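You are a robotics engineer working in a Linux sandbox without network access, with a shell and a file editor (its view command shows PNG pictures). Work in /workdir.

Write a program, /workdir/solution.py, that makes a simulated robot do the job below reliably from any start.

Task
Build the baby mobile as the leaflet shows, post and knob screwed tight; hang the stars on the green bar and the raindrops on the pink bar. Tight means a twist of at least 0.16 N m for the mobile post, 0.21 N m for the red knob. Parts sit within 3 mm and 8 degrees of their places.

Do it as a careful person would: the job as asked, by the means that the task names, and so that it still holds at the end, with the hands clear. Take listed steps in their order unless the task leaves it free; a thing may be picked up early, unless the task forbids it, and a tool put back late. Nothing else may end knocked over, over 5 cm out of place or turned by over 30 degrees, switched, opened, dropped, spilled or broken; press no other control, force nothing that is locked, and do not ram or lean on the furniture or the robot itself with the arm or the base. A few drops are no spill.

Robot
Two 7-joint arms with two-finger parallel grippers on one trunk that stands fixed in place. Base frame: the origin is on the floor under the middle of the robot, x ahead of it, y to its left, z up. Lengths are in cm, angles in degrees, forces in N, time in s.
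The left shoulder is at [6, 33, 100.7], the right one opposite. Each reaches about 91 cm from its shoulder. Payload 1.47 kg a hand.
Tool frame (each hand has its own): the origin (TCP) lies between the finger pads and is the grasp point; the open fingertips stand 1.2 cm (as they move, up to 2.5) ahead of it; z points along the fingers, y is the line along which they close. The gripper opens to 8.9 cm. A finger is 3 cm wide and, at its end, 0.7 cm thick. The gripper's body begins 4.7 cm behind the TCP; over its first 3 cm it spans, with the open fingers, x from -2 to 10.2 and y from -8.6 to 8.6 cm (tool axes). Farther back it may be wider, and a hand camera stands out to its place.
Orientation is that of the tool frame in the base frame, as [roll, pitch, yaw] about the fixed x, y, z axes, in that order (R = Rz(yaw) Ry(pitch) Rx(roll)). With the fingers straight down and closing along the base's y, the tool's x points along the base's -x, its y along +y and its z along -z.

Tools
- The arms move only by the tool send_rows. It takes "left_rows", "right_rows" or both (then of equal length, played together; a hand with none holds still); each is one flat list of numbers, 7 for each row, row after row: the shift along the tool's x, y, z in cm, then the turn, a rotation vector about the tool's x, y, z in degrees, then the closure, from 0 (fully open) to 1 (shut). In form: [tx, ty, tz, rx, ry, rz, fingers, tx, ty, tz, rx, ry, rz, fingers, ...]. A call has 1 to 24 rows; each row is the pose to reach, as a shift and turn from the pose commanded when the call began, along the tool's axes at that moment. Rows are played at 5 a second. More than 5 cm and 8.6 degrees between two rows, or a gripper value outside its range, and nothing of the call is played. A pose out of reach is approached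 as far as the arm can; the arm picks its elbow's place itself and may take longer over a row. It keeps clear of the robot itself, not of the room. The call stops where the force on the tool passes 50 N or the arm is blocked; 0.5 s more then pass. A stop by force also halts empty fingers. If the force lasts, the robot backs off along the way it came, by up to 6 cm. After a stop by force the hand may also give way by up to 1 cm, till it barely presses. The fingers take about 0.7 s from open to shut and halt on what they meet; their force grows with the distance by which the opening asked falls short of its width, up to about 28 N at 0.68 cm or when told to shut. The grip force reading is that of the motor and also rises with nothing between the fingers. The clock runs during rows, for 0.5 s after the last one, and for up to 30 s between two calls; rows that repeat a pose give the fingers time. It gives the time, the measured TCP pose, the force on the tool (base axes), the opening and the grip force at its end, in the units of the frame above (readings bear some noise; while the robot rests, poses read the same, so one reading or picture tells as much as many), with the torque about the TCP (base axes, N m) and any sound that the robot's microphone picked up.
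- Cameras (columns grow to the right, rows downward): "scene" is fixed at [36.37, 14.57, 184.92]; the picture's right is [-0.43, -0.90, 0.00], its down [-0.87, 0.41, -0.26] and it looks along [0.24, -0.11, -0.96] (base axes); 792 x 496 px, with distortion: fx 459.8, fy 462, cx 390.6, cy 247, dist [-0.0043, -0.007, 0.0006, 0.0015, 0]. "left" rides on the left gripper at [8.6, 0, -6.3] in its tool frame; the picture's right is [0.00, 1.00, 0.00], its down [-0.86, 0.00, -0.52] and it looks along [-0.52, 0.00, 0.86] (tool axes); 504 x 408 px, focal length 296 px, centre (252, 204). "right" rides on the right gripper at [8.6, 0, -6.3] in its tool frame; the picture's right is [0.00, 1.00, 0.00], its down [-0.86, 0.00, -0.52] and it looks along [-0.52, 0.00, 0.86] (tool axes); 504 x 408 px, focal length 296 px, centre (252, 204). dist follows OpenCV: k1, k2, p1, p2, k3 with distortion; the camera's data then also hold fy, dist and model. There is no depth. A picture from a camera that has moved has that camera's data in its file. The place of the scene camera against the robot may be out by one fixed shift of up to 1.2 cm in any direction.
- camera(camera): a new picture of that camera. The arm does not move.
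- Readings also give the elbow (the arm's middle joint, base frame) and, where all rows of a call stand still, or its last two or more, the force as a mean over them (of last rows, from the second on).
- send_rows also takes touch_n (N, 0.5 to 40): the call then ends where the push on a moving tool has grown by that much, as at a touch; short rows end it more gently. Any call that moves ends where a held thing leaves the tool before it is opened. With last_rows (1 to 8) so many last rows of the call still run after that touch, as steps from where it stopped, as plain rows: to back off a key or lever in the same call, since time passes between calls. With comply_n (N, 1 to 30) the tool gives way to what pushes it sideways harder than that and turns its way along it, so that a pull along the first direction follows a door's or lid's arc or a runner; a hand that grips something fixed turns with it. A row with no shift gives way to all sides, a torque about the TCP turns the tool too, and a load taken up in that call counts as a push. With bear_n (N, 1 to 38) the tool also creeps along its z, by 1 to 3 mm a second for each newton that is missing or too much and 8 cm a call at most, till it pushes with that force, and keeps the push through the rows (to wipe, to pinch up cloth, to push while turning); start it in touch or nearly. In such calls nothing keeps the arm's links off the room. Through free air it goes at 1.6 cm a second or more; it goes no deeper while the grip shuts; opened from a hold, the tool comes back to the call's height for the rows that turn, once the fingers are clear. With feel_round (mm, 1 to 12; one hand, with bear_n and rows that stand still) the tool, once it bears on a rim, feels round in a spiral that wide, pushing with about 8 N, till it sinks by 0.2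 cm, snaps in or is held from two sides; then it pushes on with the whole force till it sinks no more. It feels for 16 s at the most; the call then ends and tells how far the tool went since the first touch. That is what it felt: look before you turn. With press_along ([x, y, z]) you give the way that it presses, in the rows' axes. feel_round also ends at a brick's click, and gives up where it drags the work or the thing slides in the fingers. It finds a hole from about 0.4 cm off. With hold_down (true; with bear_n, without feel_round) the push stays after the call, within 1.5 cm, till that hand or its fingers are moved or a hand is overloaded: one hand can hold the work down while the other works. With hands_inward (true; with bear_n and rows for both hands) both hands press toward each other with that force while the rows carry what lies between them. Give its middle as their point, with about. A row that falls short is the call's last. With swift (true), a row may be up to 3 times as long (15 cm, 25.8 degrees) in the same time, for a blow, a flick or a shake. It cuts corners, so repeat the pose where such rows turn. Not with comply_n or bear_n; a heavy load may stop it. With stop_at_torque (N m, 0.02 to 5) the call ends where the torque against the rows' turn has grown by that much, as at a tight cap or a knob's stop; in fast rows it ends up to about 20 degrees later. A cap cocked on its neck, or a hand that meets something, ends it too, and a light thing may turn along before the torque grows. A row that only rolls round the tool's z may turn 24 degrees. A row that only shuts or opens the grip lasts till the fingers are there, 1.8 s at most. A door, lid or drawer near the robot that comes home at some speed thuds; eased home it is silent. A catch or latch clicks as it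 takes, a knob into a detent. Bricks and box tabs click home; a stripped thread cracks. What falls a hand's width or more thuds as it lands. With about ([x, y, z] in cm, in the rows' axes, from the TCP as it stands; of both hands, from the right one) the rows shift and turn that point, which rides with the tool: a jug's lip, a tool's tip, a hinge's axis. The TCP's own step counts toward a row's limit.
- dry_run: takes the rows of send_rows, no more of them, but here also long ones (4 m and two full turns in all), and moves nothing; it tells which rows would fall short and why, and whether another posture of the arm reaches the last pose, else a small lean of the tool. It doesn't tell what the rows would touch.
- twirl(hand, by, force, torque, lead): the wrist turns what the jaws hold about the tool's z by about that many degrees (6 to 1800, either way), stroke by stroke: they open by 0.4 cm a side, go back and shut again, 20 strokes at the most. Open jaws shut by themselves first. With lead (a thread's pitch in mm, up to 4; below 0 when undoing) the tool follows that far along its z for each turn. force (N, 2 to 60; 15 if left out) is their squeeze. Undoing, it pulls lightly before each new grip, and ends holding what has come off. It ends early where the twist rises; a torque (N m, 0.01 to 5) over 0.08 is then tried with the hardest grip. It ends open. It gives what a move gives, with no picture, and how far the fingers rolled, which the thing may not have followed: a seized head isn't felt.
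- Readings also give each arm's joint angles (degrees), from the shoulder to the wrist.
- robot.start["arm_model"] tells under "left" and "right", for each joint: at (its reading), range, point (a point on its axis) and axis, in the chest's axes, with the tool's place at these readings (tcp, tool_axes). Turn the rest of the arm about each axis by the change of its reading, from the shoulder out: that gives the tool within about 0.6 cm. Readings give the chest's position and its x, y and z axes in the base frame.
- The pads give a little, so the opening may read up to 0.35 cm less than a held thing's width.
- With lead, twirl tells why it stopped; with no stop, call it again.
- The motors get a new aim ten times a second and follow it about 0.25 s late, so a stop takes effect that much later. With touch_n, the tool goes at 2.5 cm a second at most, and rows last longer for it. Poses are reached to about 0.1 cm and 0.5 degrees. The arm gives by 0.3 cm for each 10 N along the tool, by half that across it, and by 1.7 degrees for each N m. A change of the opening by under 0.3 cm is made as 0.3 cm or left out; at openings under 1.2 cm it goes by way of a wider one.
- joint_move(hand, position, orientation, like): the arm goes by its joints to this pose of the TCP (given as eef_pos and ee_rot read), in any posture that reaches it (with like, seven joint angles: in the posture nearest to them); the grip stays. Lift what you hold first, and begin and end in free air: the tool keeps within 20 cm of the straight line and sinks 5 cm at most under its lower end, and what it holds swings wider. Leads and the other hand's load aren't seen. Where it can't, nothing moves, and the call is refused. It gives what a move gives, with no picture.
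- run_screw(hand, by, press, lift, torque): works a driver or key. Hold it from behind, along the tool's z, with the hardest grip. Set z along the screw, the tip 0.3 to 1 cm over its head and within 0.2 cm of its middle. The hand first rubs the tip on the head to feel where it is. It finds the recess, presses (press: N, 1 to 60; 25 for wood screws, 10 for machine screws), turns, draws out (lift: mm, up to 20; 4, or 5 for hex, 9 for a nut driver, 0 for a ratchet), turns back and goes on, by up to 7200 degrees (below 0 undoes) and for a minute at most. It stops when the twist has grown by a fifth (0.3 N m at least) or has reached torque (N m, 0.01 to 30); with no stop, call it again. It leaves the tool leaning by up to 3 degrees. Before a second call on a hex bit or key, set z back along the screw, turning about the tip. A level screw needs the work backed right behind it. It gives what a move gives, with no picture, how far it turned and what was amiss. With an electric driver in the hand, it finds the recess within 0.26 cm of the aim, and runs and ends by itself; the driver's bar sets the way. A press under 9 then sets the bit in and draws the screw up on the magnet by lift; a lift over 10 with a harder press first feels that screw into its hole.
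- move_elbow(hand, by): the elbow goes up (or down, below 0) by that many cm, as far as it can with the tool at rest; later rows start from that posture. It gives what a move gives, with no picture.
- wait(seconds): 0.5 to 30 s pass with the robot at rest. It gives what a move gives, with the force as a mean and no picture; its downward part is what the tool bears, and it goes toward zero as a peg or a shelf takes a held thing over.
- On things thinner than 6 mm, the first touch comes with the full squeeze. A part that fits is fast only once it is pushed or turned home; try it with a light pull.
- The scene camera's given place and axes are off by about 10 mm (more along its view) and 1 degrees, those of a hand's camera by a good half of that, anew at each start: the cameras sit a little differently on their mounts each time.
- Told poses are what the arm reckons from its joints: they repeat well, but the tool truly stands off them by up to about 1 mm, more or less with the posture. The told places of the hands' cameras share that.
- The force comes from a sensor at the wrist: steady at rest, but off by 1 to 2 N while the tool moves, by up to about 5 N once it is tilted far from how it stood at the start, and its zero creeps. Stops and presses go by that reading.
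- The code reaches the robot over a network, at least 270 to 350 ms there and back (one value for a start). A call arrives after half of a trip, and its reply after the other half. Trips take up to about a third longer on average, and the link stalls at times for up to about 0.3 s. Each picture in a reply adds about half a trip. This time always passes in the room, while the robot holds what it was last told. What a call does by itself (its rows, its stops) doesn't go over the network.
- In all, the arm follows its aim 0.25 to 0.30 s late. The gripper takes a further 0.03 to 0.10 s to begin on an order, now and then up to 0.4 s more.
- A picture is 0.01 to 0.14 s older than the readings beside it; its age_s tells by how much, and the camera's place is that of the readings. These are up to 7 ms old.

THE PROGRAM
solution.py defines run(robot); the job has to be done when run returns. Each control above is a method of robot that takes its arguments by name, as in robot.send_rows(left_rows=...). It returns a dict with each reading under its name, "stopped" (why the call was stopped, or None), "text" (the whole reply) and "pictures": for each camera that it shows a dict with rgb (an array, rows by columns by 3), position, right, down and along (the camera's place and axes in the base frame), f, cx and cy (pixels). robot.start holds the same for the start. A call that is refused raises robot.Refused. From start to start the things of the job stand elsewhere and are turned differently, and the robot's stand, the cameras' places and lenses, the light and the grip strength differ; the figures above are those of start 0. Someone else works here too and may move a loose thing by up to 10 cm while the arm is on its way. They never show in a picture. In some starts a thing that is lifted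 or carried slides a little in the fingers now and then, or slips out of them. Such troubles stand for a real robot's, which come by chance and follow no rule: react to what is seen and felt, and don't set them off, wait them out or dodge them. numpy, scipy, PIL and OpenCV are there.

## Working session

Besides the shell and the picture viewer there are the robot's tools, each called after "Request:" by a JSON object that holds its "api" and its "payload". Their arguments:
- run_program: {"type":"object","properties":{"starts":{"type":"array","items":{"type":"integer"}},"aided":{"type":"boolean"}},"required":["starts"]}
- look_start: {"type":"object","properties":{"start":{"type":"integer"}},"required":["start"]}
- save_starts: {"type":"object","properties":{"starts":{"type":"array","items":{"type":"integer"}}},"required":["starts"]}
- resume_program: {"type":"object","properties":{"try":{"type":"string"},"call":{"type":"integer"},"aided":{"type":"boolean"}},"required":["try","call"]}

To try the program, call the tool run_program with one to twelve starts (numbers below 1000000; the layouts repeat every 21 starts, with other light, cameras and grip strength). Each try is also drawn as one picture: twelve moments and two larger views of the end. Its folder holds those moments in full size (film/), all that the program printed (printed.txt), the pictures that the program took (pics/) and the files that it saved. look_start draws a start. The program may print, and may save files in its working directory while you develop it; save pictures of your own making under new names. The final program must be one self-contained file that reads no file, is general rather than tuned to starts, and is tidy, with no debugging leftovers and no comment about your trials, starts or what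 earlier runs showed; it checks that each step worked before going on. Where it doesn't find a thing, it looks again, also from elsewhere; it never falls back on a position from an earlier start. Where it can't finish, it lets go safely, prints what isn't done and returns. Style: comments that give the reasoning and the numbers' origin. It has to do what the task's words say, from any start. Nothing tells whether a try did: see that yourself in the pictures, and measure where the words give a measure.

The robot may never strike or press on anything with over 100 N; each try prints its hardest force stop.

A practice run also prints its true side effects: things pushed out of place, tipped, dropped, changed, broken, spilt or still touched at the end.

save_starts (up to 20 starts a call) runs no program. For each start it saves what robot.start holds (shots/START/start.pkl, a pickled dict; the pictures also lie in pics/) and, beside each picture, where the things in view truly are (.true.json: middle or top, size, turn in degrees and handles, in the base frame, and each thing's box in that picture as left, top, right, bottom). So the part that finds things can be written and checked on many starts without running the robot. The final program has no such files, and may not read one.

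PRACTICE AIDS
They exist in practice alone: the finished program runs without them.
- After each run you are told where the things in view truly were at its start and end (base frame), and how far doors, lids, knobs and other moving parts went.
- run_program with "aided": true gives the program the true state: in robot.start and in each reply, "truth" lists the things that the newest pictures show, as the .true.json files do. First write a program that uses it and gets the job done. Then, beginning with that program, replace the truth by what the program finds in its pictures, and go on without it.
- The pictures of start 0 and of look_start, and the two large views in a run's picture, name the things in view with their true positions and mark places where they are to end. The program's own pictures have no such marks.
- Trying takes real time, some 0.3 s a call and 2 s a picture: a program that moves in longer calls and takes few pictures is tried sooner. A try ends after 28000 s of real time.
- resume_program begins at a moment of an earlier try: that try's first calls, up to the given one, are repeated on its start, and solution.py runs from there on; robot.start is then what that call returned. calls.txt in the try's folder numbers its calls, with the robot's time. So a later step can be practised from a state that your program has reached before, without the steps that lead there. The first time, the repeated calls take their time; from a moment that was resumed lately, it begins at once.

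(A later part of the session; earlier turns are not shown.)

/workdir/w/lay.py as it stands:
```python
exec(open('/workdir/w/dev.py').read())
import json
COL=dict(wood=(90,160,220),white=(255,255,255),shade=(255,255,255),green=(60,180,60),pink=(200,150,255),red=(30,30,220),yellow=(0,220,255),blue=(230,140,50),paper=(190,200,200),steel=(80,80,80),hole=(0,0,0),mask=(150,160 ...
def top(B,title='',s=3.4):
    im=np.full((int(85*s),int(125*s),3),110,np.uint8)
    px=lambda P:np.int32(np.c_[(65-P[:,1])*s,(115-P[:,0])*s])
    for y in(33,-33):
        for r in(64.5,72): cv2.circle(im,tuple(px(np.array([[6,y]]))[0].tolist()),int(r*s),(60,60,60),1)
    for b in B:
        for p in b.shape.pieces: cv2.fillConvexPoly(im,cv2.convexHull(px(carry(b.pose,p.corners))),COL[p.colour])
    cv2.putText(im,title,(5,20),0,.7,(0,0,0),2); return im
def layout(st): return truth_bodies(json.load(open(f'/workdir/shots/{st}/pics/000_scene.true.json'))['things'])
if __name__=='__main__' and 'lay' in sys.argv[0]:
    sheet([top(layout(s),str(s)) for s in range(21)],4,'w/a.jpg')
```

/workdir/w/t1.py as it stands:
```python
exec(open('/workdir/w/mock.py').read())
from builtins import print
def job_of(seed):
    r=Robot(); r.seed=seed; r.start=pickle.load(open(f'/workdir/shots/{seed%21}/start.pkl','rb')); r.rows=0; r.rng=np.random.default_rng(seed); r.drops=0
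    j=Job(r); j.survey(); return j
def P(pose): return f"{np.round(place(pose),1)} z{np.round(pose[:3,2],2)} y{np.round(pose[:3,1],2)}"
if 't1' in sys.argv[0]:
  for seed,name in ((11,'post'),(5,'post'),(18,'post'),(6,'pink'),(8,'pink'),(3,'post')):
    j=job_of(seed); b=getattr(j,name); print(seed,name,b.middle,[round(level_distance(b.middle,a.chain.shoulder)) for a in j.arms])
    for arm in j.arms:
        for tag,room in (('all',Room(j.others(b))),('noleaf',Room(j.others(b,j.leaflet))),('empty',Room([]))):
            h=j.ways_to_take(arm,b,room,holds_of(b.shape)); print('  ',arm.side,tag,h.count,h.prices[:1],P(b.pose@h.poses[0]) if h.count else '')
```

```bash
cd /workdir; cat m/2_vision.py; cat m/9_dev.py
```

```text
# ---------------------------------------------------------------- pictures

# Hue (middle, half-width) and the saturation at which a colour starts and is sure, once the table
# has been balanced to grey. Pink is washed out to pale lilac where the light glances off it.
HUES = {'wood': (34, 13, 0.22, 0.38), 'yellow': (50, 9, 0.30, 0.50), 'green': (120, 30, 0.15, 0.35),
        'blue': (205, 20, 0.22, 0.42), 'pink': (325, 26, 0.08, 0.25), 'red': (2, 11, 0.35, 0.58)}


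def tint(colour, rgb):
    """How much each pixel looks like that colour, from 0 to 1; the table is (1, 1, 1)."""
    hue, saturation, value = np.moveaxis(cv2.cvtColor(rgb, cv2.COLOR_RGB2HSV), -1, 0)
    if colour in HUES:
        middle, width, faint, sure = HUES[colour]
        return (ramp(np.abs(wrap(hue - middle)), width + 5, width - 3)
                * ramp(saturation, faint, sure) * ramp(value, 0.1, 0.25))
    if colour == 'ink':
        return ramp(saturation, 0.25, 0.45)
    if colour == 'black':
        return ramp(value, 0.7, 0.3)
    if colour == 'grey':
        return ramp(saturation, 0.2, 0.1) * ramp(value, 0.3, 0.5) * ramp(value, 1.45, 1.25)
    # Upright paper catches less light than the white drum's top.
    return ramp(saturation, 0.3, 0.2) * ramp(value, 1.03, 1.2 if colour == 'paper' else 1.4)


def in_work_area(points, nearest=40, farthest=115, spread=72):
    """Whether points lie in the sector ahead of the robot where its table can be."""
    distance = norm(points[..., :2])
    return (distance > nearest) & (distance < farthest) & (np.abs(heading(points)) < spread)


class Camera:
    """A camera's pose in the frame that carries it: as told, and a correction that is fitted."""

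    def __init__(self, picture, carrier=np.eye(4)):
        self.told = inverse(carrier) @ frame(picture['along'], picture['right'], picture['position'])
        self.error = np.eye(4)


class View:
    """One picture, with the pose of the tool that took it and that tool's fingers."""

    def __init__(self, picture, camera, tool=np.eye(4), fingers=()):
        self.camera, self.tool, self.fingers = camera, tool, list(fingers)
        self.matrix = np.array([[picture['f'], 0, picture['cx'] - 0.5],
                                [0, picture.get('fy', picture['f']), picture['cy'] - 0.5], [0, 0, 1]])
        self.rgb = picture['rgb'].astype(np.float32)
        if 'dist' in picture:
            self.rgb = cv2.undistort(self.rgb, self.matrix, np.asarray(picture['dist']))
        self.size = np.array(self.rgb.shape[1::-1])
        self.rgb /= np.float32(self.table_colour())

    def without_fingers(self):
        view = copy.copy(self)
        view.fingers = []
        return view

    def table_colour(self):
        """The grey table shows this picture's colour cast and exposure."""
        pixels = np.mgrid[:self.size[0]:4, :self.size[1]:4].reshape(2, -1).T
        rays, eye = self.rays(pixels) @ self.pose[:3, :3].T, place(self.pose)
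        spots = eye + rays * ((TABLE - eye[2]) / np.minimum(rays[:, 2:], -1e-3))
        on_table = in_work_area(spots, 58, 95, 55)
        colours = self.rgb[pixels[:, 1], pixels[:, 0]][on_table if on_table.mean() > 0.1 else ...]
        colours = np.vstack([colours[colours.min(1) > 45], (128, 128, 128)])
        hues, cast = colours / colours.mean(1, keepdims=True), np.ones(3)
        for spread in (0.25, 0.12, 0.06):
            distance = norm(hues - cast)
            grey = distance <= max(spread, distance.min())
            cast = np.median(hues[grey], 0)
        return cast * np.median(colours[grey].mean(1))

    @property
    def pose(self):
        return self.tool @ self.camera.told @ self.camera.error

    def pixels(self, local):
        """Pixels of points in the camera's frame; those behind it land outside the picture."""
        scaled = local / np.maximum(local[..., 2:], 1e-3)
        return np.where(local[..., 2:] > 1, (scaled @ self.matrix.T)[..., :2], -1e4)

    def project(self, points):
        return self.pixels(carry(inverse(self.pose), points))

    def rays(self, pixels):
        """Rays in the camera's frame, each of depth 1."""
        return np.c_[pixels, np.ones(len(pixels))] @ inverse(self.matrix).T

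    def inside(self, pixels, border=5):
        return ((pixels > border) & (pixels < self.size - 1 - border)).all(-1)

    def sample(self, layer, points):
        """A layer's values at the points' pixels; zero outside the picture."""
        column, row = np.moveaxis(np.clip(self.project(points) + 1.5, 0, self.size + 1).astype(int), -1, 0)
        return np.pad(layer, 1)[row, column]

    def uncovered(self, bodies):
        """1 for the pixels that show neither these bodies nor the fingers."""
        layer = np.ones(self.rgb.shape[:2], np.float32)
        for body in (*bodies, *self.fingers):
            for piece in body.shape.pieces:
                local = carry(inverse(self.pose) @ body.seen_from(self), piece.corners)
                if local[:, 2].max() > 1.5:
                    pixels = self.pixels(np.maximum(local, (-np.inf, -np.inf, 1.5)))
                    cv2.fillConvexPoly(layer, cv2.convexHull(np.int32(pixels + 0.5)), 0)
        return layer

    def cast(self, pixels, bodies):
        """Depth and colour of the first piece along each pixel's ray."""
        rays = self.rays(pixels)
        depth, colour = np.full(len(rays), np.inf), np.full(len(rays), '', 'U8')
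        for body in (*bodies, *self.fingers):
            to_body = inverse(body.seen_from(self)) @ self.pose
            eye, ways = place(to_body), rays @ to_body[:3, :3].T
            lines = unit(ways)

            def passing(solid):
                offset = solid.centre - eye
                return np.flatnonzero(offset @ offset - (lines @ offset) ** 2 < solid.radius ** 2)

            for piece in body.shape.pieces if len(passing(body.shape)) else ():
                near = passing(piece)
                slope = ways[near] @ piece.planes[:, :3].T + 1e-12
                reach = -(piece.planes[:, :3] @ eye + piece.planes[:, 3]) / slope
                enter = np.where(slope < 0, reach, 0).max(1)
                hit = (enter < np.where(slope > 0, reach, np.inf).min(1)) & (enter < depth[near])
                depth[near[hit]], colour[near[hit]] = enter[hit], piece.colour
        return depth, colour


# ---------------------------------------------------------------- fitting outlines to edges

class Outline:
    """Points of a body's outline that a view should show, each with the colours on its two sides."""

    def __init__(self, view, body, others):
        self.view, self.body = view, body
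        edges, colours = body.shape.edges, body.shape.edge_colours
        eye = np.r_[place(inverse(body.seen_from(view)) @ view.pose), 1]
        rim = ((edges[:, 9:13] @ eye > 0) != (edges[:, 13:17] @ eye > 0)) & (colours != 'mask')
        self.edges, inner = edges[rim], colours[rim]
        local, pixels, normals = self.projected()
        keep = np.flatnonzero(view.inside(pixels))
        keep = keep[thin(np.c_[pixels[keep], np.round(normals[keep]) * 2.5], 2.5)]
        depth, outer = view.cast(pixels[keep] + 1.5 * normals[keep], [body, *others])
        shown = (depth > local[keep, 2] - 0.3) & (outer != inner[keep]) & (outer != 'mask')
        self.edges, self.inner, self.outer = self.edges[keep[shown]], inner[keep[shown]], outer[shown]

    def projected(self):
        """The points in the camera's frame, their pixels, and their outward normals in the picture."""
        pose = inverse(self.view.pose) @ self.body.seen_from(self.view)
        local = carry(pose, self.edges[:, :3])
        across = np.cross(local, self.edges[:, 3:6] @ pose[:3, :3].T)
        across *= np.sign(np.sum(across * (local - carry(pose, self.edges[:, 6:9])), 1))[:, None]
        return local, self.view.pixels(local), unit(across[:, :2])

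    def search(self, reach):
        """Looks for each point's edge within reach (cm) along its normal.

        Returns the points, normals, offsets in pixels, and how convincing each edge is (0 to 1).
        """
        local, pixels, normals = self.projected()
        step = np.maximum(reach * self.view.matrix[0, 0] / np.maximum(local[:, 2], 1) / 12, 0.5)
        along = np.arange(-16, 17) * step[:, None]
        spots = (pixels[:, None] + along[..., None] * normals[:, None]).astype(np.float32)
        rgb = cv2.remap(self.view.rgb, spots[..., 0], spots[..., 1], cv2.INTER_LINEAR,
                        borderMode=cv2.BORDER_REPLICATE)
        # Shading darkens a part's side and the table at its foot, so hue tells more than brightness.
        hues = 1.5 * rgb / (rgb.mean(-1, keepdims=True) + 0.5)
        signal = np.where(np.isin(self.inner, list(HUES))[:, None, None], hues, rgb)
        change = norm(signal[:, 5:-3] - signal[:, 3:-5])
        # The right edge has the part's colour on its inner side only; a hole, on its outer side.
        fits = np.full(change.shape, 0.7)
        for colour in {*self.inner, *self.outer} & {*HUES, 'white', 'paper', 'black'}:
            score = tint(colour, rgb)
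            drop = score[:, :-8] - score[:, 8:]
            fits[self.inner == colour] = drop[self.inner == colour]
            mouth = (self.inner == 'hole') & (self.outer == colour)
            fits[mouth] = 0.5 - 0.5 * drop[mouth]
        merit = np.sqrt(change) * (np.maximum(fits, 0) + 0.15)
        best = (merit * (1 - 0.5 * np.linspace(-1, 1, 25) ** 2)).argmax(1)
        rows = np.arange(len(best))
        window = np.clip(best[:, None] + np.arange(-2, 3), 0, 24)
        weights = change[rows[:, None], window] ** 4 + 1e-12
        offset = ((weights * window).sum(1) / weights.sum(1) - 12) * step
        return local, normals, offset, ramp(merit[rows, best], 0.05, 0.25)


class Fit(namedtuple('Fit', 'body good bad rough')):
    """A fitted body, and how many of its outline points do and do not lie on an edge.

    rough: the mean square of their distances from the edges, each cut off at 1.4 mm.
    """

    @property
    def support(self):
        return self.good / (self.good + self.bad + 5)

    @property
    def worth(self):
        """For comparing fits of one thing: few misses tell more than many hits."""
        return self.good ** 0.5 * self.support ** 3


# How far a pose may well be off: three shifts, and three turns about the body's middle.
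FIXED = (1e-4,) * 6
LEVEL = (1, 1, 1e-4, 1e-4, 1e-4, 15)  # on the table, as it lay before
LYING = (1, 1, 0.1, 0.7, 0.7, 15)     # on the table
LEANING = (1.5, 1.5, 1, 12, 12, 15)   # on some other part
GRIPPED = (0.6, 0.1, 0.5, 2, 8, 2)    # between the pads, in the tool's axes
STANDING = (1, 1, 0.1, 0.3, 0.3, 10)  # the mobile
UPRIGHT = (1, 1, 0.3, 0.3, 0.3, 1)    # a screw on its stud


def fit(bodies, slacks, views, others=(), reaches=(1.2, 0.6, 0.3, 0.15), camera=None):
    """Moves the bodies' outlines onto the edges in the views, by robust least squares.

    Returns a Fit for each body and leaves the given ones as they are. A camera that is given
    has its error fitted too.
    """
    first, bodies = bodies, [body.at(body.pose) for body in bodies]
    slack = np.r_[np.ravel(slacks), (0.6, 0.6, 0.6, 0.7, 0.7, 0.7) if camera else FIXED]
    for reach in reaches:
        outlines = [(k, Outline(view, body, [b for b in (*bodies, *others) if b is not body]))
                    for k, body in enumerate(bodies) for view in views]
        for _ in range(3):
            pairs = [(b.middle - a.middle, b.pose @ inverse(a.pose)) for a, b in zip(first, bodies)]
            error = camera.error if camera else np.eye(4)
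            moved = np.concatenate([np.r_[offset, rotation_vector(turned)]
                                    for offset, turned in pairs + [(place(error), error)]])
            matrix, vector = np.diag(slack ** -2.0), -moved / slack ** 2
            good, bad, rough = np.zeros((3, len(bodies)))
            for k, outline in outlines:
                if not len(outline.edges):
                    continue
                view, body = outline.view, bodies[k]
                local, normals, offset, merit = outline.search(reach)
                scale = view.matrix[0, 0] / np.maximum(local[:, 2], 1)
                pull = np.c_[normals, -np.sum(normals * local[:, :2], 1) / local[:, 2]] * scale[:, None]
                to_camera = inverse(view.pose) @ body.seen_from(view) @ inverse(body.pose)
                lever = local - carry(to_camera, body.middle[None])
                rows = np.zeros((len(local), len(slack)))
                rows[:, 6 * k:6 * k + 3] = pull @ to_camera[:3, :3]
                rows[:, 6 * k + 3:6 * k + 6] = np.radians(np.cross(lever, pull) @ to_camera[:3, :3])
                rows[:, -6:] = -np.c_[pull, np.radians(np.cross(local, pull))]
                # Neighbouring points share their errors, so each counts as if it were 2 px off.
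                spread = 0.7 + 0.35 * reach * scale
                weight = merit / (1 + (offset / spread) ** 2) ** 2 / (1.3 + spread) ** 2
                matrix += rows.T @ (rows * weight[:, None])
                vector += rows.T @ (offset * weight)
                agree = merit * ramp(np.abs(offset) - 0.04 * scale, 2.0, 1.0)
                good[k] += agree.sum()
                bad[k] += (1 - agree).sum()
                rough[k] += np.minimum((offset / scale) ** 2, 0.02).sum()
            steps = np.linalg.solve(matrix, vector).reshape(-1, 6)
            for body, step in zip(bodies, steps):
                body.pose = shift(step[:3]) @ swing(body.pose, body.middle, step[3:])
            if camera:
                camera.error = camera.error @ shift(steps[-1, :3]) @ turn(steps[-1, 3:])
    return [Fit(*values) for values in zip(bodies, good, bad, (rough + 0.02) / (good + bad + 1))]


def refit(body, views, others, reaches=(1.2, 0.6, 0.3, 0.15)):
    """Fits a loose body flat on the table, or on something else if the edges clearly say so."""
    flat = body.laid_flat()
    result, = fit([flat], [LYING], views, others, reaches)
    if result.support < 0.9 and abs(flat.middle[2] - body.middle[2]) > 0.2:
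        raised, = fit([body], [LYING], views, others, reaches)
        result = raised if raised.worth > 1.1 * result.worth else result
    if result.support < 0.9 and len(views) > 1:
        leaning, = fit([body], [LEANING], views, others, (2.0, *reaches))
        if leaning.worth > 1.25 * result.worth and leaning.support > 0.7 and leaning.body.height > -0.25:
            return leaning
    return result


def hole_shown(view, poses):
    """For poses of the knob: above 0 if the view shows its hole there, below 0 if it fails to.

    The hole is 70 to 90 % darker than the face round it; shading alone makes 20 % at the most.
    """
    ring = SPINS[::3, :3, 0]
    points = carry(poses, np.vstack([0.25 * ring, 0.85 * ring]) - 1.4 * Z)
    facing = np.sum(unit(place(poses) - place(view.pose)) * poses[:, :3, 2], 1)
    red = view.sample(view.rgb[..., 0], points)
    dark = 1 - red[:, :8].min(1) / (np.median(red[:, 8:], 1) + 1e-3)
< truncated 23 characters >ple(tint('red', view.rgb), points[:, 8:]).mean(1) ** 2
    return ramp(facing, 0.2, 0.5) * in_sight * (dark - 0.35)


def way_up(result, before, views, others):
    """Settles on which side a fitted knob lies, given its pose before; other Fits pass as they are.

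    It is nearly a ball. So its hole narrows the choice, and then the least rough outline wins.
    """
    if result is None or result.body.shape is not KNOB:
        return result
    knob, axis = result.body, Z if before is None else before[:3, 2]
    poses = np.vstack([(SPINS if abs(rest[2, 2]) < 0.9 else SAME) @ rest for rest in KNOB.rests])
    poses = shift(knob.middle * (X + Y) + (TABLE + knob.height * (knob.height > 1)) * Z) @ poses
    shown = sum(hole_shown(view, poses) for view in views)
    # The outlines differ by 1 mm, which is under a pixel from more than 30 cm away.
    near = [view for view in views if norm(place(view.pose) - knob.middle) < 30]
    fits = [fit([knob.at(pose)], [(1, 1, 0.3, 0.7, 0.7, 15)], near or views, others, (0.4, 0.2))[0]
            for pose in poses[shown > shown.max() - 0.1]]
    habit = 0.8 if near else 0.1
    best = min(fits, key=lambda each: each.rough * (habit if each.body.pose[:3, 2] @ axis > 0.94 else 1))
    return refit(best.body, views, others, (0.3, 0.15))


# ---------------------------------------------------------------- finding things

def probes(shape, rest):
    """Points on the top of a resting shape, and points on the table around it."""
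    skin = carry(rest, np.vstack([0.85 * p.skin + 0.15 * p.centre for p in shape.pieces
                                  if p.colour == shape.colour]))
    inner = skin[skin[:, 2] > 0.3 * skin[:, 2].max()]
    footprint = carry(rest, shape.skin) * (X + Y)
    cell = max(0.7, shape.radius / 8)
    around = grid(shape.radius + 2 * cell, 0.4)
    outer = around[np.abs(cKDTree(footprint).query(around)[0] - 1.3 * cell) < 0.2]
    return inner[thin(inner, cell)], outer[thin(outer, 1.5 * cell)] + 0.5 * Z


def guesses(view, shape, others, spots):
    """(score, pose) for ways the shape may lie on the spots: its colour on it, grey round it."""
    shown = view.uncovered(others)
    own, grey = tint(shape.colour, view.rgb) * shown, tint('grey', view.rgb) * shown
    if shape.colour == 'wood':  # the parts are brighter than the table, the furniture's legs darker
        own *= ramp(view.rgb.max(-1), 0.2, 1.0)
    spots = spots[thin(spots, max(0.6, shape.radius / 12))]
    found = []
    for rest in shape.rests:
        inner, outer = probes(shape, rest)
        cross = carry(rest, shape.centre[None]) + 0.9 * np.array([X, Y, -X, -Y, 0 * Z])
        ring = carry(SPINS, np.array([(shape.radius + 1.5) * X]))[:, 0]
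        near = spots[view.sample(own, spots[:, None] + cross).max(1) > 0.3]
        near = near[view.sample(grey, near[:, None] + ring).mean(1) > 0.12]
        upright = len(shape.twins) > 2 and abs(rest[2, 2]) > 0.9
        yaws = turns(Z, [0] if upright else np.arange(0, 360, np.clip(100 / shape.radius, 6, 30)))
        scores = np.array([
            view.sample(1.5 * own - 0.5 * shown, near[:, None] + carry(yaw, inner)).mean(1)
            + view.sample(0.5 * grey - own, near[:, None] + carry(yaw, outer)).mean(1) for yaw in yaws])
        for _ in range(3 if len(near) else 0):
            j, i = np.unravel_index(scores.argmax(), scores.shape)
            found.append((scores[j, i], shift(near[i]) @ yaws[j] @ rest))
            scores[np.ix_(yaws[:, 0, :2] @ yaws[j, 0, :2] > 0, norm(near - near[i]) < shape.radius)] = -1
    return found


def leaflet_guesses(view, shape, others, spots):
    """Its paper is as pale as the robot's arms, so the leaflet is known by its printed pictures."""
    def on_sheet(*rows):  # (height, places across), read off a picture of it
        return np.array([(x, (z - 0.3) * LEAN, z) for z, xs in rows for x in xs])

    printed = on_sheet((19, (-17, -13)), (12.6, (-15, -5, 5, 15)), (9.7, (-15, -5, 5, 15)),
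                       (6.3, (-10,)), (4.2, (9, 11)), (2.3, (-10,)))
    blank = on_sheet((2, (-19, -15, -4, 0, 4, 16, 19)), (5.5, (-19, -15, -4, 16, 19)))
    paper, grey = tint('paper', view.rgb) * view.uncovered(others), tint('grey', view.rgb)
    ink = cv2.dilate(tint('ink', view.rgb), np.ones((5, 5), np.uint8))
    spots = spots[thin(spots, 1.0)]
    spots = spots[view.sample(paper, spots + 3 * Z) > 0.2]
    if not len(spots):
        return []
    poses = (shift(spots)[:, None] @ turns(Z, range(-160, -10, 3))).reshape(-1, 4, 4)
    scores = (view.sample(ink, carry(poses, printed)).mean(1)
              * view.sample(paper * (1 - ink), carry(poses, blank)).mean(1)
              * view.sample(grey, carry(poses, np.outer(range(-18, 19, 6), X) - 2 * Y)).mean(1))
    return [(scores.max() ** (1 / 3), poses[scores.argmax()])]


def locate(body, views, others, spots):
    """The best Fit of the body on any of the spots, or None if it is not in the views."""
    guess = leaflet_guesses if body.shape is LEAFLET else guesses
    found = [each for view in views for each in guess(view, body.shape, others, spots)]
    found.sort(key=lambda each: -each[0])
    best, most, rests = None, 0, []
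    reaches = (max(1.2, body.shape.radius / 8), 1.0, 0.5, 0.15)
    for score, pose in found:
        rests.append(body.shape.rest_of(pose))
        if score > max(0.3, 0.6 * found[0][0]) and rests.count(rests[-1]) <= 4:
            result = refit(body.at(pose), views, others, reaches)
            # Some rests differ only in a hole or notch; the usual one wins unless the edges object.
            worth = result.worth * score ** 0.5 * (1 if rests[-1] else 1.1)
            known = any(b.shape is body.shape and norm(b.middle - result.body.middle) < 2 for b in others)
            if result.support > 0.45 and worth > most and not known:
                best, most = result, worth
    return way_up(best, body.pose, views, others)


def table_sides(view, points):
    """Half-planes (a, b, c), with a x + b y + c < 0 on the table that the points rest on.

    Its top measures 130 x 72 cm. Each pair of sides is tried at every place round the points, and
    only what lies between all the well-marked pairs counts as table.
    """
    rgb = cv2.GaussianBlur(view.rgb, (0, 0), 0.8)

    def pairs(normal, width):
        along, across = points @ normal, points @ np.cross(Z, normal)
        offsets = np.arange(along.max() - width, along.min(), 0.4)
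        line = np.outer(np.linspace(across.min(), across.max(), 60), np.cross(Z, normal)) + TABLE * Z
        marks = np.zeros(len(offsets))
        for side, outward in ((offsets, -0.8), (offsets + width, 0.8)) if len(offsets) else ():
            inner, outer, deep = (np.dstack([view.sample(rgb[..., c], line + np.outer(side + step, normal)[:, None])
                                             for c in range(3)]) for step in (-outward, outward, -4 * outward))
            step = norm(inner - outer) - norm(inner - deep)  # the table itself is plain
            marks += (ramp(step, 0.02, 0.2) * tint('grey', inner) * outer.any(-1)).mean(1)
        return [(mark, [np.r_[-normal[:2], offset], np.r_[normal[:2], -offset - width]])
                for mark, offset in zip(marks, offsets)]

    def well_marked(found):
        best = max(mark for mark, _ in found)
        return np.vstack([sides for mark, sides in found if mark >= 0.9 * best - 0.08])

    long_sides = well_marked([pair for yaw in range(-60, 61) for pair in pairs(toward(yaw), 72)])
    return np.vstack([long_sides, well_marked(pairs(toward(heading(long_sides[1::2].mean(0)) + 90), 130))])


# ================================================================ DEVELOPMENT HOOKS
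import pickle as _pk, os as _os, time as _time, traceback as _tb, json as _json, inspect as _insp
np.set_printoptions(precision=2, suppress=True, linewidth=200)
_S = dict(n=0, t=0.0, truth={}, job=None, depth=0)
_CFG = _json.load(open('/workdir/w/cfg.json'))
import builtins as _bi
def print(*a, **k):
    with open('log.txt', 'a') as f: _bi.print(*a, file=f)
def _log(*a): print(f"[{_S['n']} {_S['t']:.0f}s]", *a)
class _Robot:
    def __init__(s, r):
        s._r, s.start, s.Refused = r, r.start, r.Refused; s._note(r.start)
    def _note(s, rep):
        _S['t'] = rep.get('t', _S['t']) or _S['t']; _S['last'] = rep
        if rep.get('truth'): _S['truth'] = rep['truth']
    def __getattr__(s, name):
        f = getattr(s._r, name)
        def g(**k):
            _S['n'] += 1
            try: rep = f(**k)
            except s.Refused as e:
                _log('REFUSED', name, str(e)[:200]); raise
            s._note(rep)
            snd = [l for l in rep.get('text', '').split('\n') if 'sound' in l.lower() or 'heard' in l.lower()]
            if snd: _log('   SOUND', snd)
            odd = [l for l in rep.get('text', '').split('\n') if l and not l.startswith(('t:', 'left_', 'right_', 'chest', 'left joints', 'right joints', 'stopped', 'truth', 'heard')) and name not in ('camera', 'move_elbow')]
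            if odd: _log('   TEXT', name, str(odd)[:400])
            return rep
        return g
def _p(pose):
    r = Rotation.from_matrix(pose[:3, :3]).as_euler('xyz', degrees=True)
    return f"{place(pose)} {np.round(r, 1)}"
def _truth(body):
    key = {'foot': 'foot', 'green bar': 'green', 'pink bar': 'pink'}.get(body.name, body.name)
    T = [t for t in (_S['truth'] or []) if key in t['name']]
    if not T or body.pose is None: return ''
    pose = body.holder.pose @ body.pose if body.holder else body.pose
    c = carry(pose, (FOOT if key == 'foot' else body.shape).centre[None])[0]
    t = min(T, key=lambda t: norm(np.array(t['centre']) - c))
    return f"err {c - np.array(t['centre'])} tyaw {t['yaw']} ttilt {t.get('tilt')}"
def _wrap(cls, name, before=None, after=None):
    f = getattr(cls, name)
    def g(self, *a, **k):
        if before: before(self, *a, **k)
        t0 = _time.process_time()
        r = f(self, *a, **k)
        if after: after(self, r, *a, **k)
        if _time.process_time() - t0 > 8 and name in ('plan', 'route', 'sought', 'choose_ornament', 'check_grip'): _log('   slow', name, round(_time.process_time() - t0))
        return r
    setattr(cls, name, g)
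def _nm(a): return ' '.join(x.name if isinstance(x, Body) else x.side if isinstance(x, Arm) else f'{x:.2f}' if isinstance(x, (int, float)) else '' for x in a)
def _bel(self, r, body, result, sure=True):
    if result is None: _log('  believe', body.name, 'None')
    elif sure or not r or _CFG.get('verbose'): _log('  believe', body.name, r, f'sup {result.support:.2f} n {result.good:.0f}', _p(result.body.pose), 'held' if body.holder else '', _truth(result.body))
_wrap(Bench, 'believe', after=_bel)
for _n in 'find take clear_away move_aside set_down push slide_foot bring lower start_thread tighten turn_by_knob withdraw give_up'.split():
    _wrap(Job, _n, before=lambda self, *a, _n=_n, **k: _log(_n, _nm(a)))
_wrap(Job, 'sight_mobile', after=lambda self, r, v: _log('  mobile', _p(self.mobile.pose), _truth(self.mobile)))
_wrap(Job, 'misfit', after=lambda self, r, part, seat, *a: _log('  misfit', part.name, None if r is None else _p(r), _truth(part.at(self.mobile.pose @ seat))))
_wrap(Job, 'choose_ornament', after=lambda self, r, *a: _log('  choose', r[0].name, r[0].middle, r[1]))
_wrap(Job, 'fetch', after=lambda self, r, body, e: _log('  fetched', r[0].side, 'goal tool', _p(self.over_seat(body, r[1].seat, 0)), 'in hand', _p(body.pose)))
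for _n in ('plan', 'sought'): _wrap(Job, _n)
_wrap(Job, 'check_grip', after=lambda self, r, arm, v: _log('  in hand', _p(arm.held.pose), 'first', _p(arm.first_seen), _truth(arm.held)))
cv2.setNumThreads(1)
_wrap(Arm, 'route', after=lambda self, r, goal, *a: r is None and _log('  no route', _p(goal)))
_wrap(Arm, 'grip', after=lambda self, r, w: _log('  grip', self.side, r, f'{self.gap:.2f}/{w}', _S['last'].get(self.side + '_finger_force'), _p(self.pose), 'F', self.force))
def _snd(self, r, poses, **o):
    if r or 'bear_n' in o:
        h = ''
        if self.held and self.held.shape in PLACES: h = f"h={_S['job'].height_over(self.held, PLACES[self.held.shape][0]):.2f}"
        _log('  send', {k: v for k, v in o.items() if k != 'press_along'}, (r or '')[:50], _p(self.pose), 'F', self.force, 'T', self.torque, h)
_wrap(Arm, 'send', after=_snd)
def _look(self, v):
    if _CFG.get('views'): _dump((v, [b.at(b.pose) for b in _S['job'].bodies if b.pose is not None]), f"view_{_S['n']}.pkl")
_wrap(Arm, 'look', after=_look)
def _named():
    return {k: v for k, v in globals().items() if isinstance(v, (Shape, type)) and getattr(v, '__module__', None) in (Shape.__module__, None) or isinstance(v, Shape)}
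class _P(_pk.Pickler):
    def persistent_id(s, o):
        if isinstance(o, _Robot): return 'ROBOT'
        if any(o is f for f in FINGERS): return 'F%d' % [o is f for f in FINGERS].index(True)
        return s.names.get(id(o))
def _dump(o, name):
    with open(name, 'wb') as f:
        p = _P(f); p.names = {id(v): k for k, v in _named().items()}; p.dump(o)
def _load(name, robot=None):
    class U(_pk.Unpickler):
        def persistent_load(s, k): return robot if k == 'ROBOT' else FINGERS[int(k[1])] if k in ('F0', 'F1') else globals()[k]
    return U(open(name, 'rb')).load()
_attempt = Job.attempt
def _att(self, step, *a):
    _S['job'] = self; _S['step'] = _S.get('step', -1) + 1
    if _S['step'] < _S.get('from', 0): return True
    if _S['step'] > _CFG.get('until', 99): raise SystemExit
    def logged(*a):
        _dump((self, _S['step']), f"state_{_S['n']}.pkl"); _log('=== STEP', _S['step'], step.__name__, _nm(a))
        try: return step(*a)
        except Trouble as e: _log('TROUBLE', e, '<', ' < '.join(f.name for f in _tb.extract_tb(e.__traceback__)[::-1] if f.name not in ('g', 'logged'))); raise
    return _attempt(self, logged, *a)
Job.attempt = _att
_run, _Job = run, Job
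def run(robot):
    global Job
    robot = _Robot(robot)
    if _CFG.get('resume') and robot.start.get('t', 0) > 1:
        import glob as _g
        best = None
        for f in _CFG['resume']:
            job, step = _load(f, robot)
            d = sum(norm(place(a.pose) - robot.start[a.side + '_eef_pos']) for a in job.arms)
            if best is None or d < best[0]: best = d, job, step, f
        _, job, _S['from'], f = best
        _S['n'] = int(f.split('_')[-1][:-4]); print('resumed', f, best[0])
        for a, b in zip(job.arms, job.arms[::-1]): a.read(robot.start); a.chain.neighbour = b.chain.shoulder
        if _CFG.get('exp'):
            _S['job'] = job
            try: exec(open(_CFG['exp']).read(), dict(globals(), job=job, robot=robot))
            except Exception: print(_tb.format_exc())
            return
        class Job(_Job):
            def __new__(cls, r):
                globals()['Job'] = _Job
                return job
    try: _run(robot)
    except SystemExit: pass
    except Exception: print(_tb.format_exc()); _bi.print(_tb.format_exc()[-600:])
    _log('END cpu', round(_time.process_time()))
```

```bash
cd /workdir; cat w/ed.py; cat w/L; cat w/C; cat w/mock.py; cat w/drop.py; cat w/lw.py; ls w; ls runs 2>/dev/null | tail -30; df -h . | tail -1
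```

```text
def ed(f,*pairs):
    p='/workdir/m/'+f; s=open(p).read()
    for a,b in zip(pairs[::2],pairs[1::2]):
        assert s.count(a)==1,(s.count(a),a)
        s=s.replace(a,b)
    open(p,'w').write(s)
def between(f,a,b,new):
    p='/workdir/m/'+f; s=open(p).read()
    assert s.count(a)==1,(s.count(a),a)
    i=s.index(a); j=s.index(b,i) if b else len(s)
    open(p,'w').write(s[:i]+new+s[j:])
#!/bin/bash
# L run_start from to : compact log between call numbers
f=/workdir/runs/$1/log.txt; [ -f $f ] || f=/workdir/runs/$1/printed.txt
awk -v a=${2:-0} -v b=${3:-99999} '{ if (match($0,/^\[[0-9]+ /)) n=substr($0,2,RLENGTH-2)+0; if (n>=a && n<=b) print }' $f | grep -v "^Trying\|withdraw\|^Done" | sed -e "s/ the row's line, as far along as the tool got//; s/; the commanded pose is now the measured one//; s/'//g; s/  */ /g; s/\[ /[/g; s/ \]/]/g; s/ [0-9]*s\]/]/; s/believe //; s/ True sup//; s/ttilt/tt/; s/tyaw/ty/" | cut -c1-${W:-170}
#!/bin/bash
# C run_start : states and the matching call numbers of calls.txt
python3 - "$1" <<'P'
import sys,re
d=f'/workdir/runs/{sys.argv[1]}/'
calls=[l.split() for l in open(d+'calls.txt') if l[0].isdigit()]
mine=[c for c in calls]
for l in open(d+'log.txt'):
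    m=re.match(r'\[(\d+) (\d+)s\] === STEP (.*)',l)
    if m:
        t=int(m[2]); c=[c for c in calls if abs(float(c[1])-t)<0.9]
        print(m[1],m[3].strip(),'t',t,[(x[0],x[1],x[3]) for x in c])
P
# belief-only simulation of the planner: python w/mock.py seed...   (seed%21 = layout; seed>=21: perturbed + drops)
import sys,glob,pickle,os,json,time,types,traceback
exec(open('/workdir/w/lay.py').read())
LOG=[]
def log(*a): LOG.append(' '.join(map(str,a)))
def fit(bodies,slacks,views,others=(),reaches=(),camera=None): return [Fit(b.at(b.pose),100,0,0) for b in bodies]
_Arm=Arm
class Arm(_Arm):
    def rest(s): pass
    def look(s): return types.SimpleNamespace(camera=s.camera,tool=s.pose)
    def send(s,poses,**o):
        poses=np.array(poses); J=s.chain.follow(poses,s.joints); s.robot.rows+=len(poses)
        if J is None:
            j,st=s.chain.solve(poses[-1:])
            log('  !follow',s.side,np.round(place(poses[-1]),1),np.round(s.joints),st,[f.name for f in traceback.extract_stack()[-5:-1]])
            if st[0]==np.inf: return None
            J=j
        s.pose,s.joints=poses[-1],J[-1]
        if s.closure<1: s.gap=OPEN*(1-s.closure)
        job=s.robot.job
        if s.held and s.held is not job.mobile and len(poses)>8 and s.robot.drops and s.robot.rng.random()<0.04 and 'touch_n' not in o:
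            s.robot.drops-=1; lost=s.unload(); s.gap=0
            where=place(poses[s.robot.rng.integers(len(poses))]); scatter(job,lost,where,4,s.robot.rng,True); lost.sure=False
            log('  DROP',lost.name,np.round(lost.middle),lost.shape.rest_of(lost.pose)); raise Trouble('slipped')
    def feel(s,goal,step=0.2,force=3.0):
        if step==0.12 and s.held: s.send(straight(s.pose,shift(2.5*Z)@goal,1,2),touch_n=1); return True
        s.send(straight(s.pose,goal,1,2),touch_n=1); return False
    def grip(s,w): s.closure=1.0; s.gap=w; return True
    def park(s): s.pose=s.parking; s.joints=s.chain.solve(s.pose[None])[0][0]; s.parked=True
    def read(s,r):
        if r: _Arm.read(s,r)
        else: s.joints=s.chain.solve(s.pose[None])[0][0]
def scatter(job,b,where,r,rng,anyrest):
    room=Room(job.others(b))
    for k in range(3000):
        p=where*(X+Y)+TABLE*Z+rng.normal(size=3)*(X+Y)*(r*(1+k/100))
        rest=b.shape.rests[rng.integers(len(b.shape.rests)) if anyrest else b.shape.rest_of(b.pose)]
        if b.shape is POST: rest=POST.rests[1]
        if b.shape in (STAR,RAINDROP): rest=b.shape.rests[0]
        pose=shift(p)@turn(rng.uniform(0,360)*Z)@rest
        c=carry(pose,b.shape.centre[None])[0]
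        inside=any(o.shape.distance(carry(inverse(o.pose),c[None]))[0]<0 for o in job.others(b))
        if room.body_gap(pose[None],b.shape,False)[0]>0.4 and not inside and job.off_table(p)<(-8 if b.shape is FOOT else -2) and min(level_distance(p,a.chain.shoulder) for a in job.arms)<82 and carry(inverse(job.leaflet.pose),p[None])[0,1]<-2: b.pose=pose; return
class Robot:
    class Refused(Exception): pass
    def move_elbow(s,**k): return None
_Job=Job
class Job(_Job):
    def survey(s):
        r=s.robot; r.job=s
        for a in s.arms: a.park(); a.fingers(OPEN)
        P=pickle.load(open(f'/workdir/w/lay{r.seed%21}.pkl','rb'))
        for b in s.bodies:
            k=[n for n,p in P].index({'green bar':'green','pink bar':'pink','raindrop':'drop'}.get(b.name,b.name)); b.pose=P.pop(k)[1]; b.sure=True
        pic=r.start['pictures']['scene']; base=carry(s.leaflet.pose,np.array([(x,y,0) for x in(-19,19) for y in(2,17)]))
        s.table=table_sides(View(pic,Camera(pic)),np.vstack([base,*(b.middle for b in s.bodies[1:])]))
        if len(s.table)>200: s.table=np.array([[-1,0,51.],[1,0,-123],[0,1,-64],[0,-1,-66]])
        if r.seed>=21:
            for k in r.rng.choice(10,3,replace=False)+1: scatter(s,s.bodies[k],s.bodies[k].middle,5,r.rng,False)
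        r.pics=[top(s.others(),str(r.seed),2.4)]
    def refresh(s,*a): pass
    def scene(s): return None
    def sight(s,b,v): b.sure=True
    def sought(s,b,*a): return Fit(b.at(b.pose),100,0,0)
    def perched(s,*a): return []
    def turned(s,pose,*a): return Fit(s.mobile.at(pose),100,0,0)
    def lower(s,arm,part,seat,home=0.3): arm.line(s.over_seat(part,seat,0))
    def stroke(s,part,*a): s.builder.send(s.builder.pose@turns(Z,range(20,281,20))); return 280,1.0
    def review(s): pass
    def attempt(s,step,*a):
        def f(*a):
            t=time.process_time()
            try: step(*a)
            except Trouble as e: log('  TROUBLE',step.__name__,e,[f.name for f in traceback.extract_tb(e.__traceback__)][2:]); raise
            finally:
                if time.process_time()-t>25: log('  slow',step.__name__,round(time.process_time()-t))
        ok=_Job.attempt(s,f,*a)
        if step.__name__=='make_room' or not ok: s.robot.pics.append(top(s.others(),'' if ok else 'FAIL',2.4))
        return ok
    def set_down(s,arm,pose): b=arm.held; _Job.set_down(s,arm,pose); log('aside',b.name,arm.side[0],np.round(b.middle[:2]),b.shape.rest_of(pose))
    def push(s,b,*a): log('push',b.name,np.round(b.middle[:2])); _Job.push(s,b,*a)
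    def slide_foot(s,lane): _Job.slide_foot(s,lane); log('foot',np.round(s.mobile.middle[:2]))
    def turn_by_knob(s,a): log('turn',round(a)); p=s.mobile.pose; _Job.turn_by_knob(s,a); s.mobile.pose=p@turn(-a*Z)
    def give_up(s): log('FAILED')
import builtins
def print(*a,**k): pass
def go(seed):
    r=Robot(); r.seed=seed; r.start=pickle.load(open(f'/workdir/shots/{seed%21}/start.pkl','rb')); r.rows=0; r.rng=np.random.default_rng(seed); r.drops=2*(seed>=21)
    LOG.clear(); t=time.process_time()
    try: run(r)
    except Exception: log(traceback.format_exc())
    builtins.print(f'#{seed}',f'cpu {time.process_time()-t:.0f} rows {r.rows}:','; '.join(LOG).replace('. ',' ').replace('.]',']'),flush=True)
    sheet(r.pics,3,f'/workdir/w/mock{seed}.jpg')
    return r
if __name__=='__main__' and 'mock' in sys.argv[0]:
    for s in sys.argv[1:]: go(int(s))
# dropped-part recovery in the belief-only mock: python w/drop.py part seed...
exec(open('/workdir/w/t1.py').read())
def prep(seed,name):
    j=job_of(seed%21); j.robot.rng=rng=np.random.default_rng(seed)
    sh=j.builder.chain.shoulder
    here=place(j.mobile.pose); d=level_distance(here,sh)
    if d>NEAR: j.mobile.pose=shift(unit((sh-here)*(X+Y))*(d-NEAR+0.5))@j.mobile.pose
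    order=[j.post,j.drum,j.green,j.pink,j.knob]
    part={'post':j.post,'drum':j.drum,'green':j.green,'pink':j.pink,'knob':j.knob,'star':j.bodies[5],'rain':j.bodies[7]}[name]
    j.mobile.pose=j.mobile.pose@turn(rng.uniform(0,360)*Z)
    for b in order:
        if b is part: break
        j.add_to_mobile(b,PLACES[b.shape][0])
    for b in j.others(j.mobile,j.leaflet):
        if Room([j.mobile]).body_gap(b.pose[None],b.shape,False)[0]<0.6: scatter(j,b,b.middle,6,rng,False)
    w=rng.random()**2
    scatter(j,part,place(j.mobile.pose)*(1-w)+part.middle*w,6,rng,True)
    return j,part
def one(name,seed):
    j,part=prep(seed,name); LOG.clear(); t=time.process_time()
    d=f'{name} {seed} at {np.round(part.middle[:2])} d{level_distance(part.middle,place(j.mobile.pose)):.0f} rest {part.shape.rest_of(part.pose)}'
    im=top(j.others(),f'{name} {seed}',2.4)
    step={'post':(j.screw,part,.16),'knob':(j.screw,part,.2),'star':(j.hang,STAR),'rain':(j.hang,RAINDROP)}.get(name,(j.stack,part))
    if name in('star','rain'): j.bodies.remove(j.bodies[j.bodies.index(part)+1])
    global ATTEMPTS; ATTEMPTS=3
    ok=j.attempt(*step)
    print('OK ' if ok else 'BAD',d,f'cpu {time.process_time()-t:.0f}:','; '.join(LOG).replace('. ',' ').replace('.]',']')[:700],flush=True)
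    cv2.imwrite(f'/workdir/w/drop_{name}_{seed}.jpg',im)
if 'drop' in sys.argv[0]:
    for name in sys.argv[1].split(','):
        for s in range(int(sys.argv[2]),int(sys.argv[3])): one(name,s)
import re,sys,glob
for f in sorted(glob.glob('/workdir/runs/%s_start*/log.txt'%sys.argv[1])):
    L=open(f).read().split('\n')
    for i,l in enumerate(L):
        m=re.search(r'\[(\d+) .*\] lower (\w+) (.*)',l)
        if m and any(k in m[3] for k in sys.argv[2:]):
            hs=[]; j=i+1
            while j<len(L) and ('send' in L[j] or 'TEXT' in L[j]):
                h=re.search(r'h=(\S+)',L[j])
                if h: hs.append(('B' if 'bear_n' in L[j] else '')+h[1])
                j+=1
            e=[re.search(r'err (\[.*\])',x) for x in L[i-3:i] if 'in hand' in x or ' mobile ' in x]
            print(f.split('/')[3][9:],m[1],m[3].strip(),[re.sub(r'\s+',' ',x[1]) for x in e if x],' '.join(hs))
C
L
a.jpg
al2.py
al3.py
along.py
b.jpg
ba.py
base.py
cams.pkl
cfg.json
data.pkl
dbg.py
dev.py
drop.py
drop_drum_0.jpg
drop_drum_1.jpg
drop_drum_10.jpg
drop_drum_11.jpg
drop_drum_2.jpg
drop_drum_3.jpg
drop_drum_4.jpg
drop_drum_5.jpg
drop_drum_6.jpg
drop_drum_7.jpg
drop_drum_8.jpg
drop_drum_9.jpg
drop_green_0.jpg
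drop_green_1.jpg
drop_green_10.jpg
drop_green_11.jpg
drop_green_2.jpg
drop_green_3.jpg
drop_green_4.jpg
drop_green_5.jpg
drop_green_6.jpg
drop_green_7.jpg
drop_green_8.jpg
drop_green_9.jpg
drop_knob_0.jpg
drop_knob_1.jpg
drop_knob_10.jpg
drop_knob_11.jpg
drop_knob_12.jpg
drop_knob_13.jpg
drop_knob_14.jpg
drop_knob_15.jpg
drop_knob_16.jpg
drop_knob_17.jpg
drop_knob_18.jpg
drop_knob_19.jpg
drop_knob_2.jpg
drop_knob_20.jpg
drop_knob_21.jpg
drop_knob_22.jpg
drop_knob_23.jpg
drop_knob_3.jpg
drop_knob_4.jpg
drop_knob_5.jpg
drop_knob_6.jpg
drop_knob_7.jpg
drop_knob_8.jpg
drop_knob_9.jpg
drop_old_rain.txt
drop_old_star.txt
drop_pink_0.jpg
drop_pink_1.jpg
drop_pink_10.jpg
drop_pink_11.jpg
drop_pink_2.jpg
drop_pink_3.jpg
drop_pink_4.jpg
drop_pink_5.jpg
drop_pink_6.jpg
drop_pink_7.jpg
drop_pink_8.jpg
drop_pink_9.jpg
drop_post_0.jpg
drop_post_1.jpg
drop_post_2.jpg
drop_post_3.jpg
drop_post_4.jpg
drop_post_5.jpg
drop_post_6.jpg
drop_post_7.jpg
drop_rain_0.jpg
drop_rain_1.jpg
drop_rain_10.jpg
drop_rain_11.jpg
drop_rain_12.jpg
drop_rain_13.jpg
drop_rain_14.jpg
drop_rain_15.jpg
drop_rain_16.jpg
drop_rain_17.jpg
drop_rain_18.jpg
drop_rain_19.jpg
drop_rain_2.jpg
drop_rain_20.jpg
drop_rain_22.jpg
drop_rain_23.jpg
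drop_rain_24.jpg
drop_rain_25.jpg
drop_rain_26.jpg
drop_rain_27.jpg
drop_rain_28.jpg
drop_rain_29.jpg
drop_rain_3.jpg
drop_rain_30.jpg
drop_rain_31.jpg
drop_rain_32.jpg
drop_rain_33.jpg
drop_rain_34.jpg
drop_rain_35.jpg
drop_rain_36.jpg
drop_rain_37.jpg
drop_rain_38.jpg
drop_rain_39.jpg
drop_rain_4.jpg
drop_rain_40.jpg
drop_rain_41.jpg
drop_rain_42.jpg
drop_rain_43.jpg
drop_rain_5.jpg
drop_rain_6.jpg
drop_rain_7.jpg
drop_rain_8.jpg
drop_rain_9.jpg
drop_star_0.jpg
drop_star_1.jpg
drop_star_10.jpg
drop_star_11.jpg
drop_star_12.jpg
drop_star_13.jpg
drop_star_14.jpg
drop_star_15.jpg
drop_star_16.jpg
drop_star_17.jpg
drop_star_18.jpg
drop_star_19.jpg
drop_star_2.jpg
drop_star_20.jpg
drop_star_21.jpg
drop_star_3.jpg
drop_star_4.jpg
drop_star_5.jpg
drop_star_6.jpg
drop_star_7.jpg
drop_star_8.jpg
drop_star_9.jpg
dv.py
e1.py
e2.py
e3.py
ed.py
exp.py
fits.pkl
fits_cam.pkl
k1.py
k2.py
k3.py
k4.py
k4_0.txt
k4_1.txt
k5.py
k6.py
k7.py
kin.py
last.py
last_a.txt
last_b.txt
last_old_a.txt
last_old_b.txt
lay.py
lay0.pkl
lay1.pkl
lay10.pkl
lay11.pkl
lay12.pkl
lay13.pkl
lay14.pkl
lay15.pkl
lay16.pkl
lay17.pkl
lay18.pkl
lay19.pkl
lay2.pkl
lay20.pkl
lay3.pkl
lay4.pkl
lay5.pkl
lay6.pkl
lay7.pkl
lay8.pkl
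lay9.pkl
leaf.py
left.jpg
lw.py
m0.txt
m1.txt
m_027
m_028
m_031
mock.py
mock0.jpg
mock1.jpg
mock10.jpg
mock11.jpg
mock12.jpg
mock13.jpg
mock14.jpg
mock15.jpg
mock16.jpg
mock17.jpg
mock18.jpg
mock19.jpg
mock2.jpg
mock20.jpg
mock21.jpg
mock22.jpg
mock23.jpg
mock24.jpg
mock25.jpg
mock26.jpg
mock27.jpg
mock28.jpg
mock29.jpg
mock3.jpg
mock4.jpg
mock5.jpg
mock6.jpg
mock7.jpg
mock8.jpg
mock9.jpg
mock_a.txt
mock_all.txt
mock_b.txt
mont.py
o1.py
o1.txt
o2.py
o2.txt
p1.py
p2.py
p3.py
p4.py
p5.py
r1.py
r2.py
rect.py
right.jpg
sc.py
scenes0.jpg
scenes1.jpg
scenes2.jpg
scenes3.jpg
summary.txt
t1.py
t10.py
t11.py
t12.py
t13.py
t2.py
t3.py
t4.py
t5.py
t6.py
t6b.py
t7.py
t8.py
t8l.py
t9.py
u1.py
u2.py
u3.py
v1.py
v2.py
v3.py
v4.py
v5.py
v6.py
x1.py
x2.py
027_start74
027_start75
027_start77
027_start81
027_start82
027_start83
028_start100
028_start101
028_start85
028_start87
028_start90
028_start92
028_start93
028_start94
028_start97
028_start99
029_start101
030_start101
031_start99
032_start105
032_start107
032_start109
032_start110
032_start112
032_start116
032_start117
032_start119
032_start123
032_start124
032_start125
/dev/vda        252G   40G   42G  50% /
```

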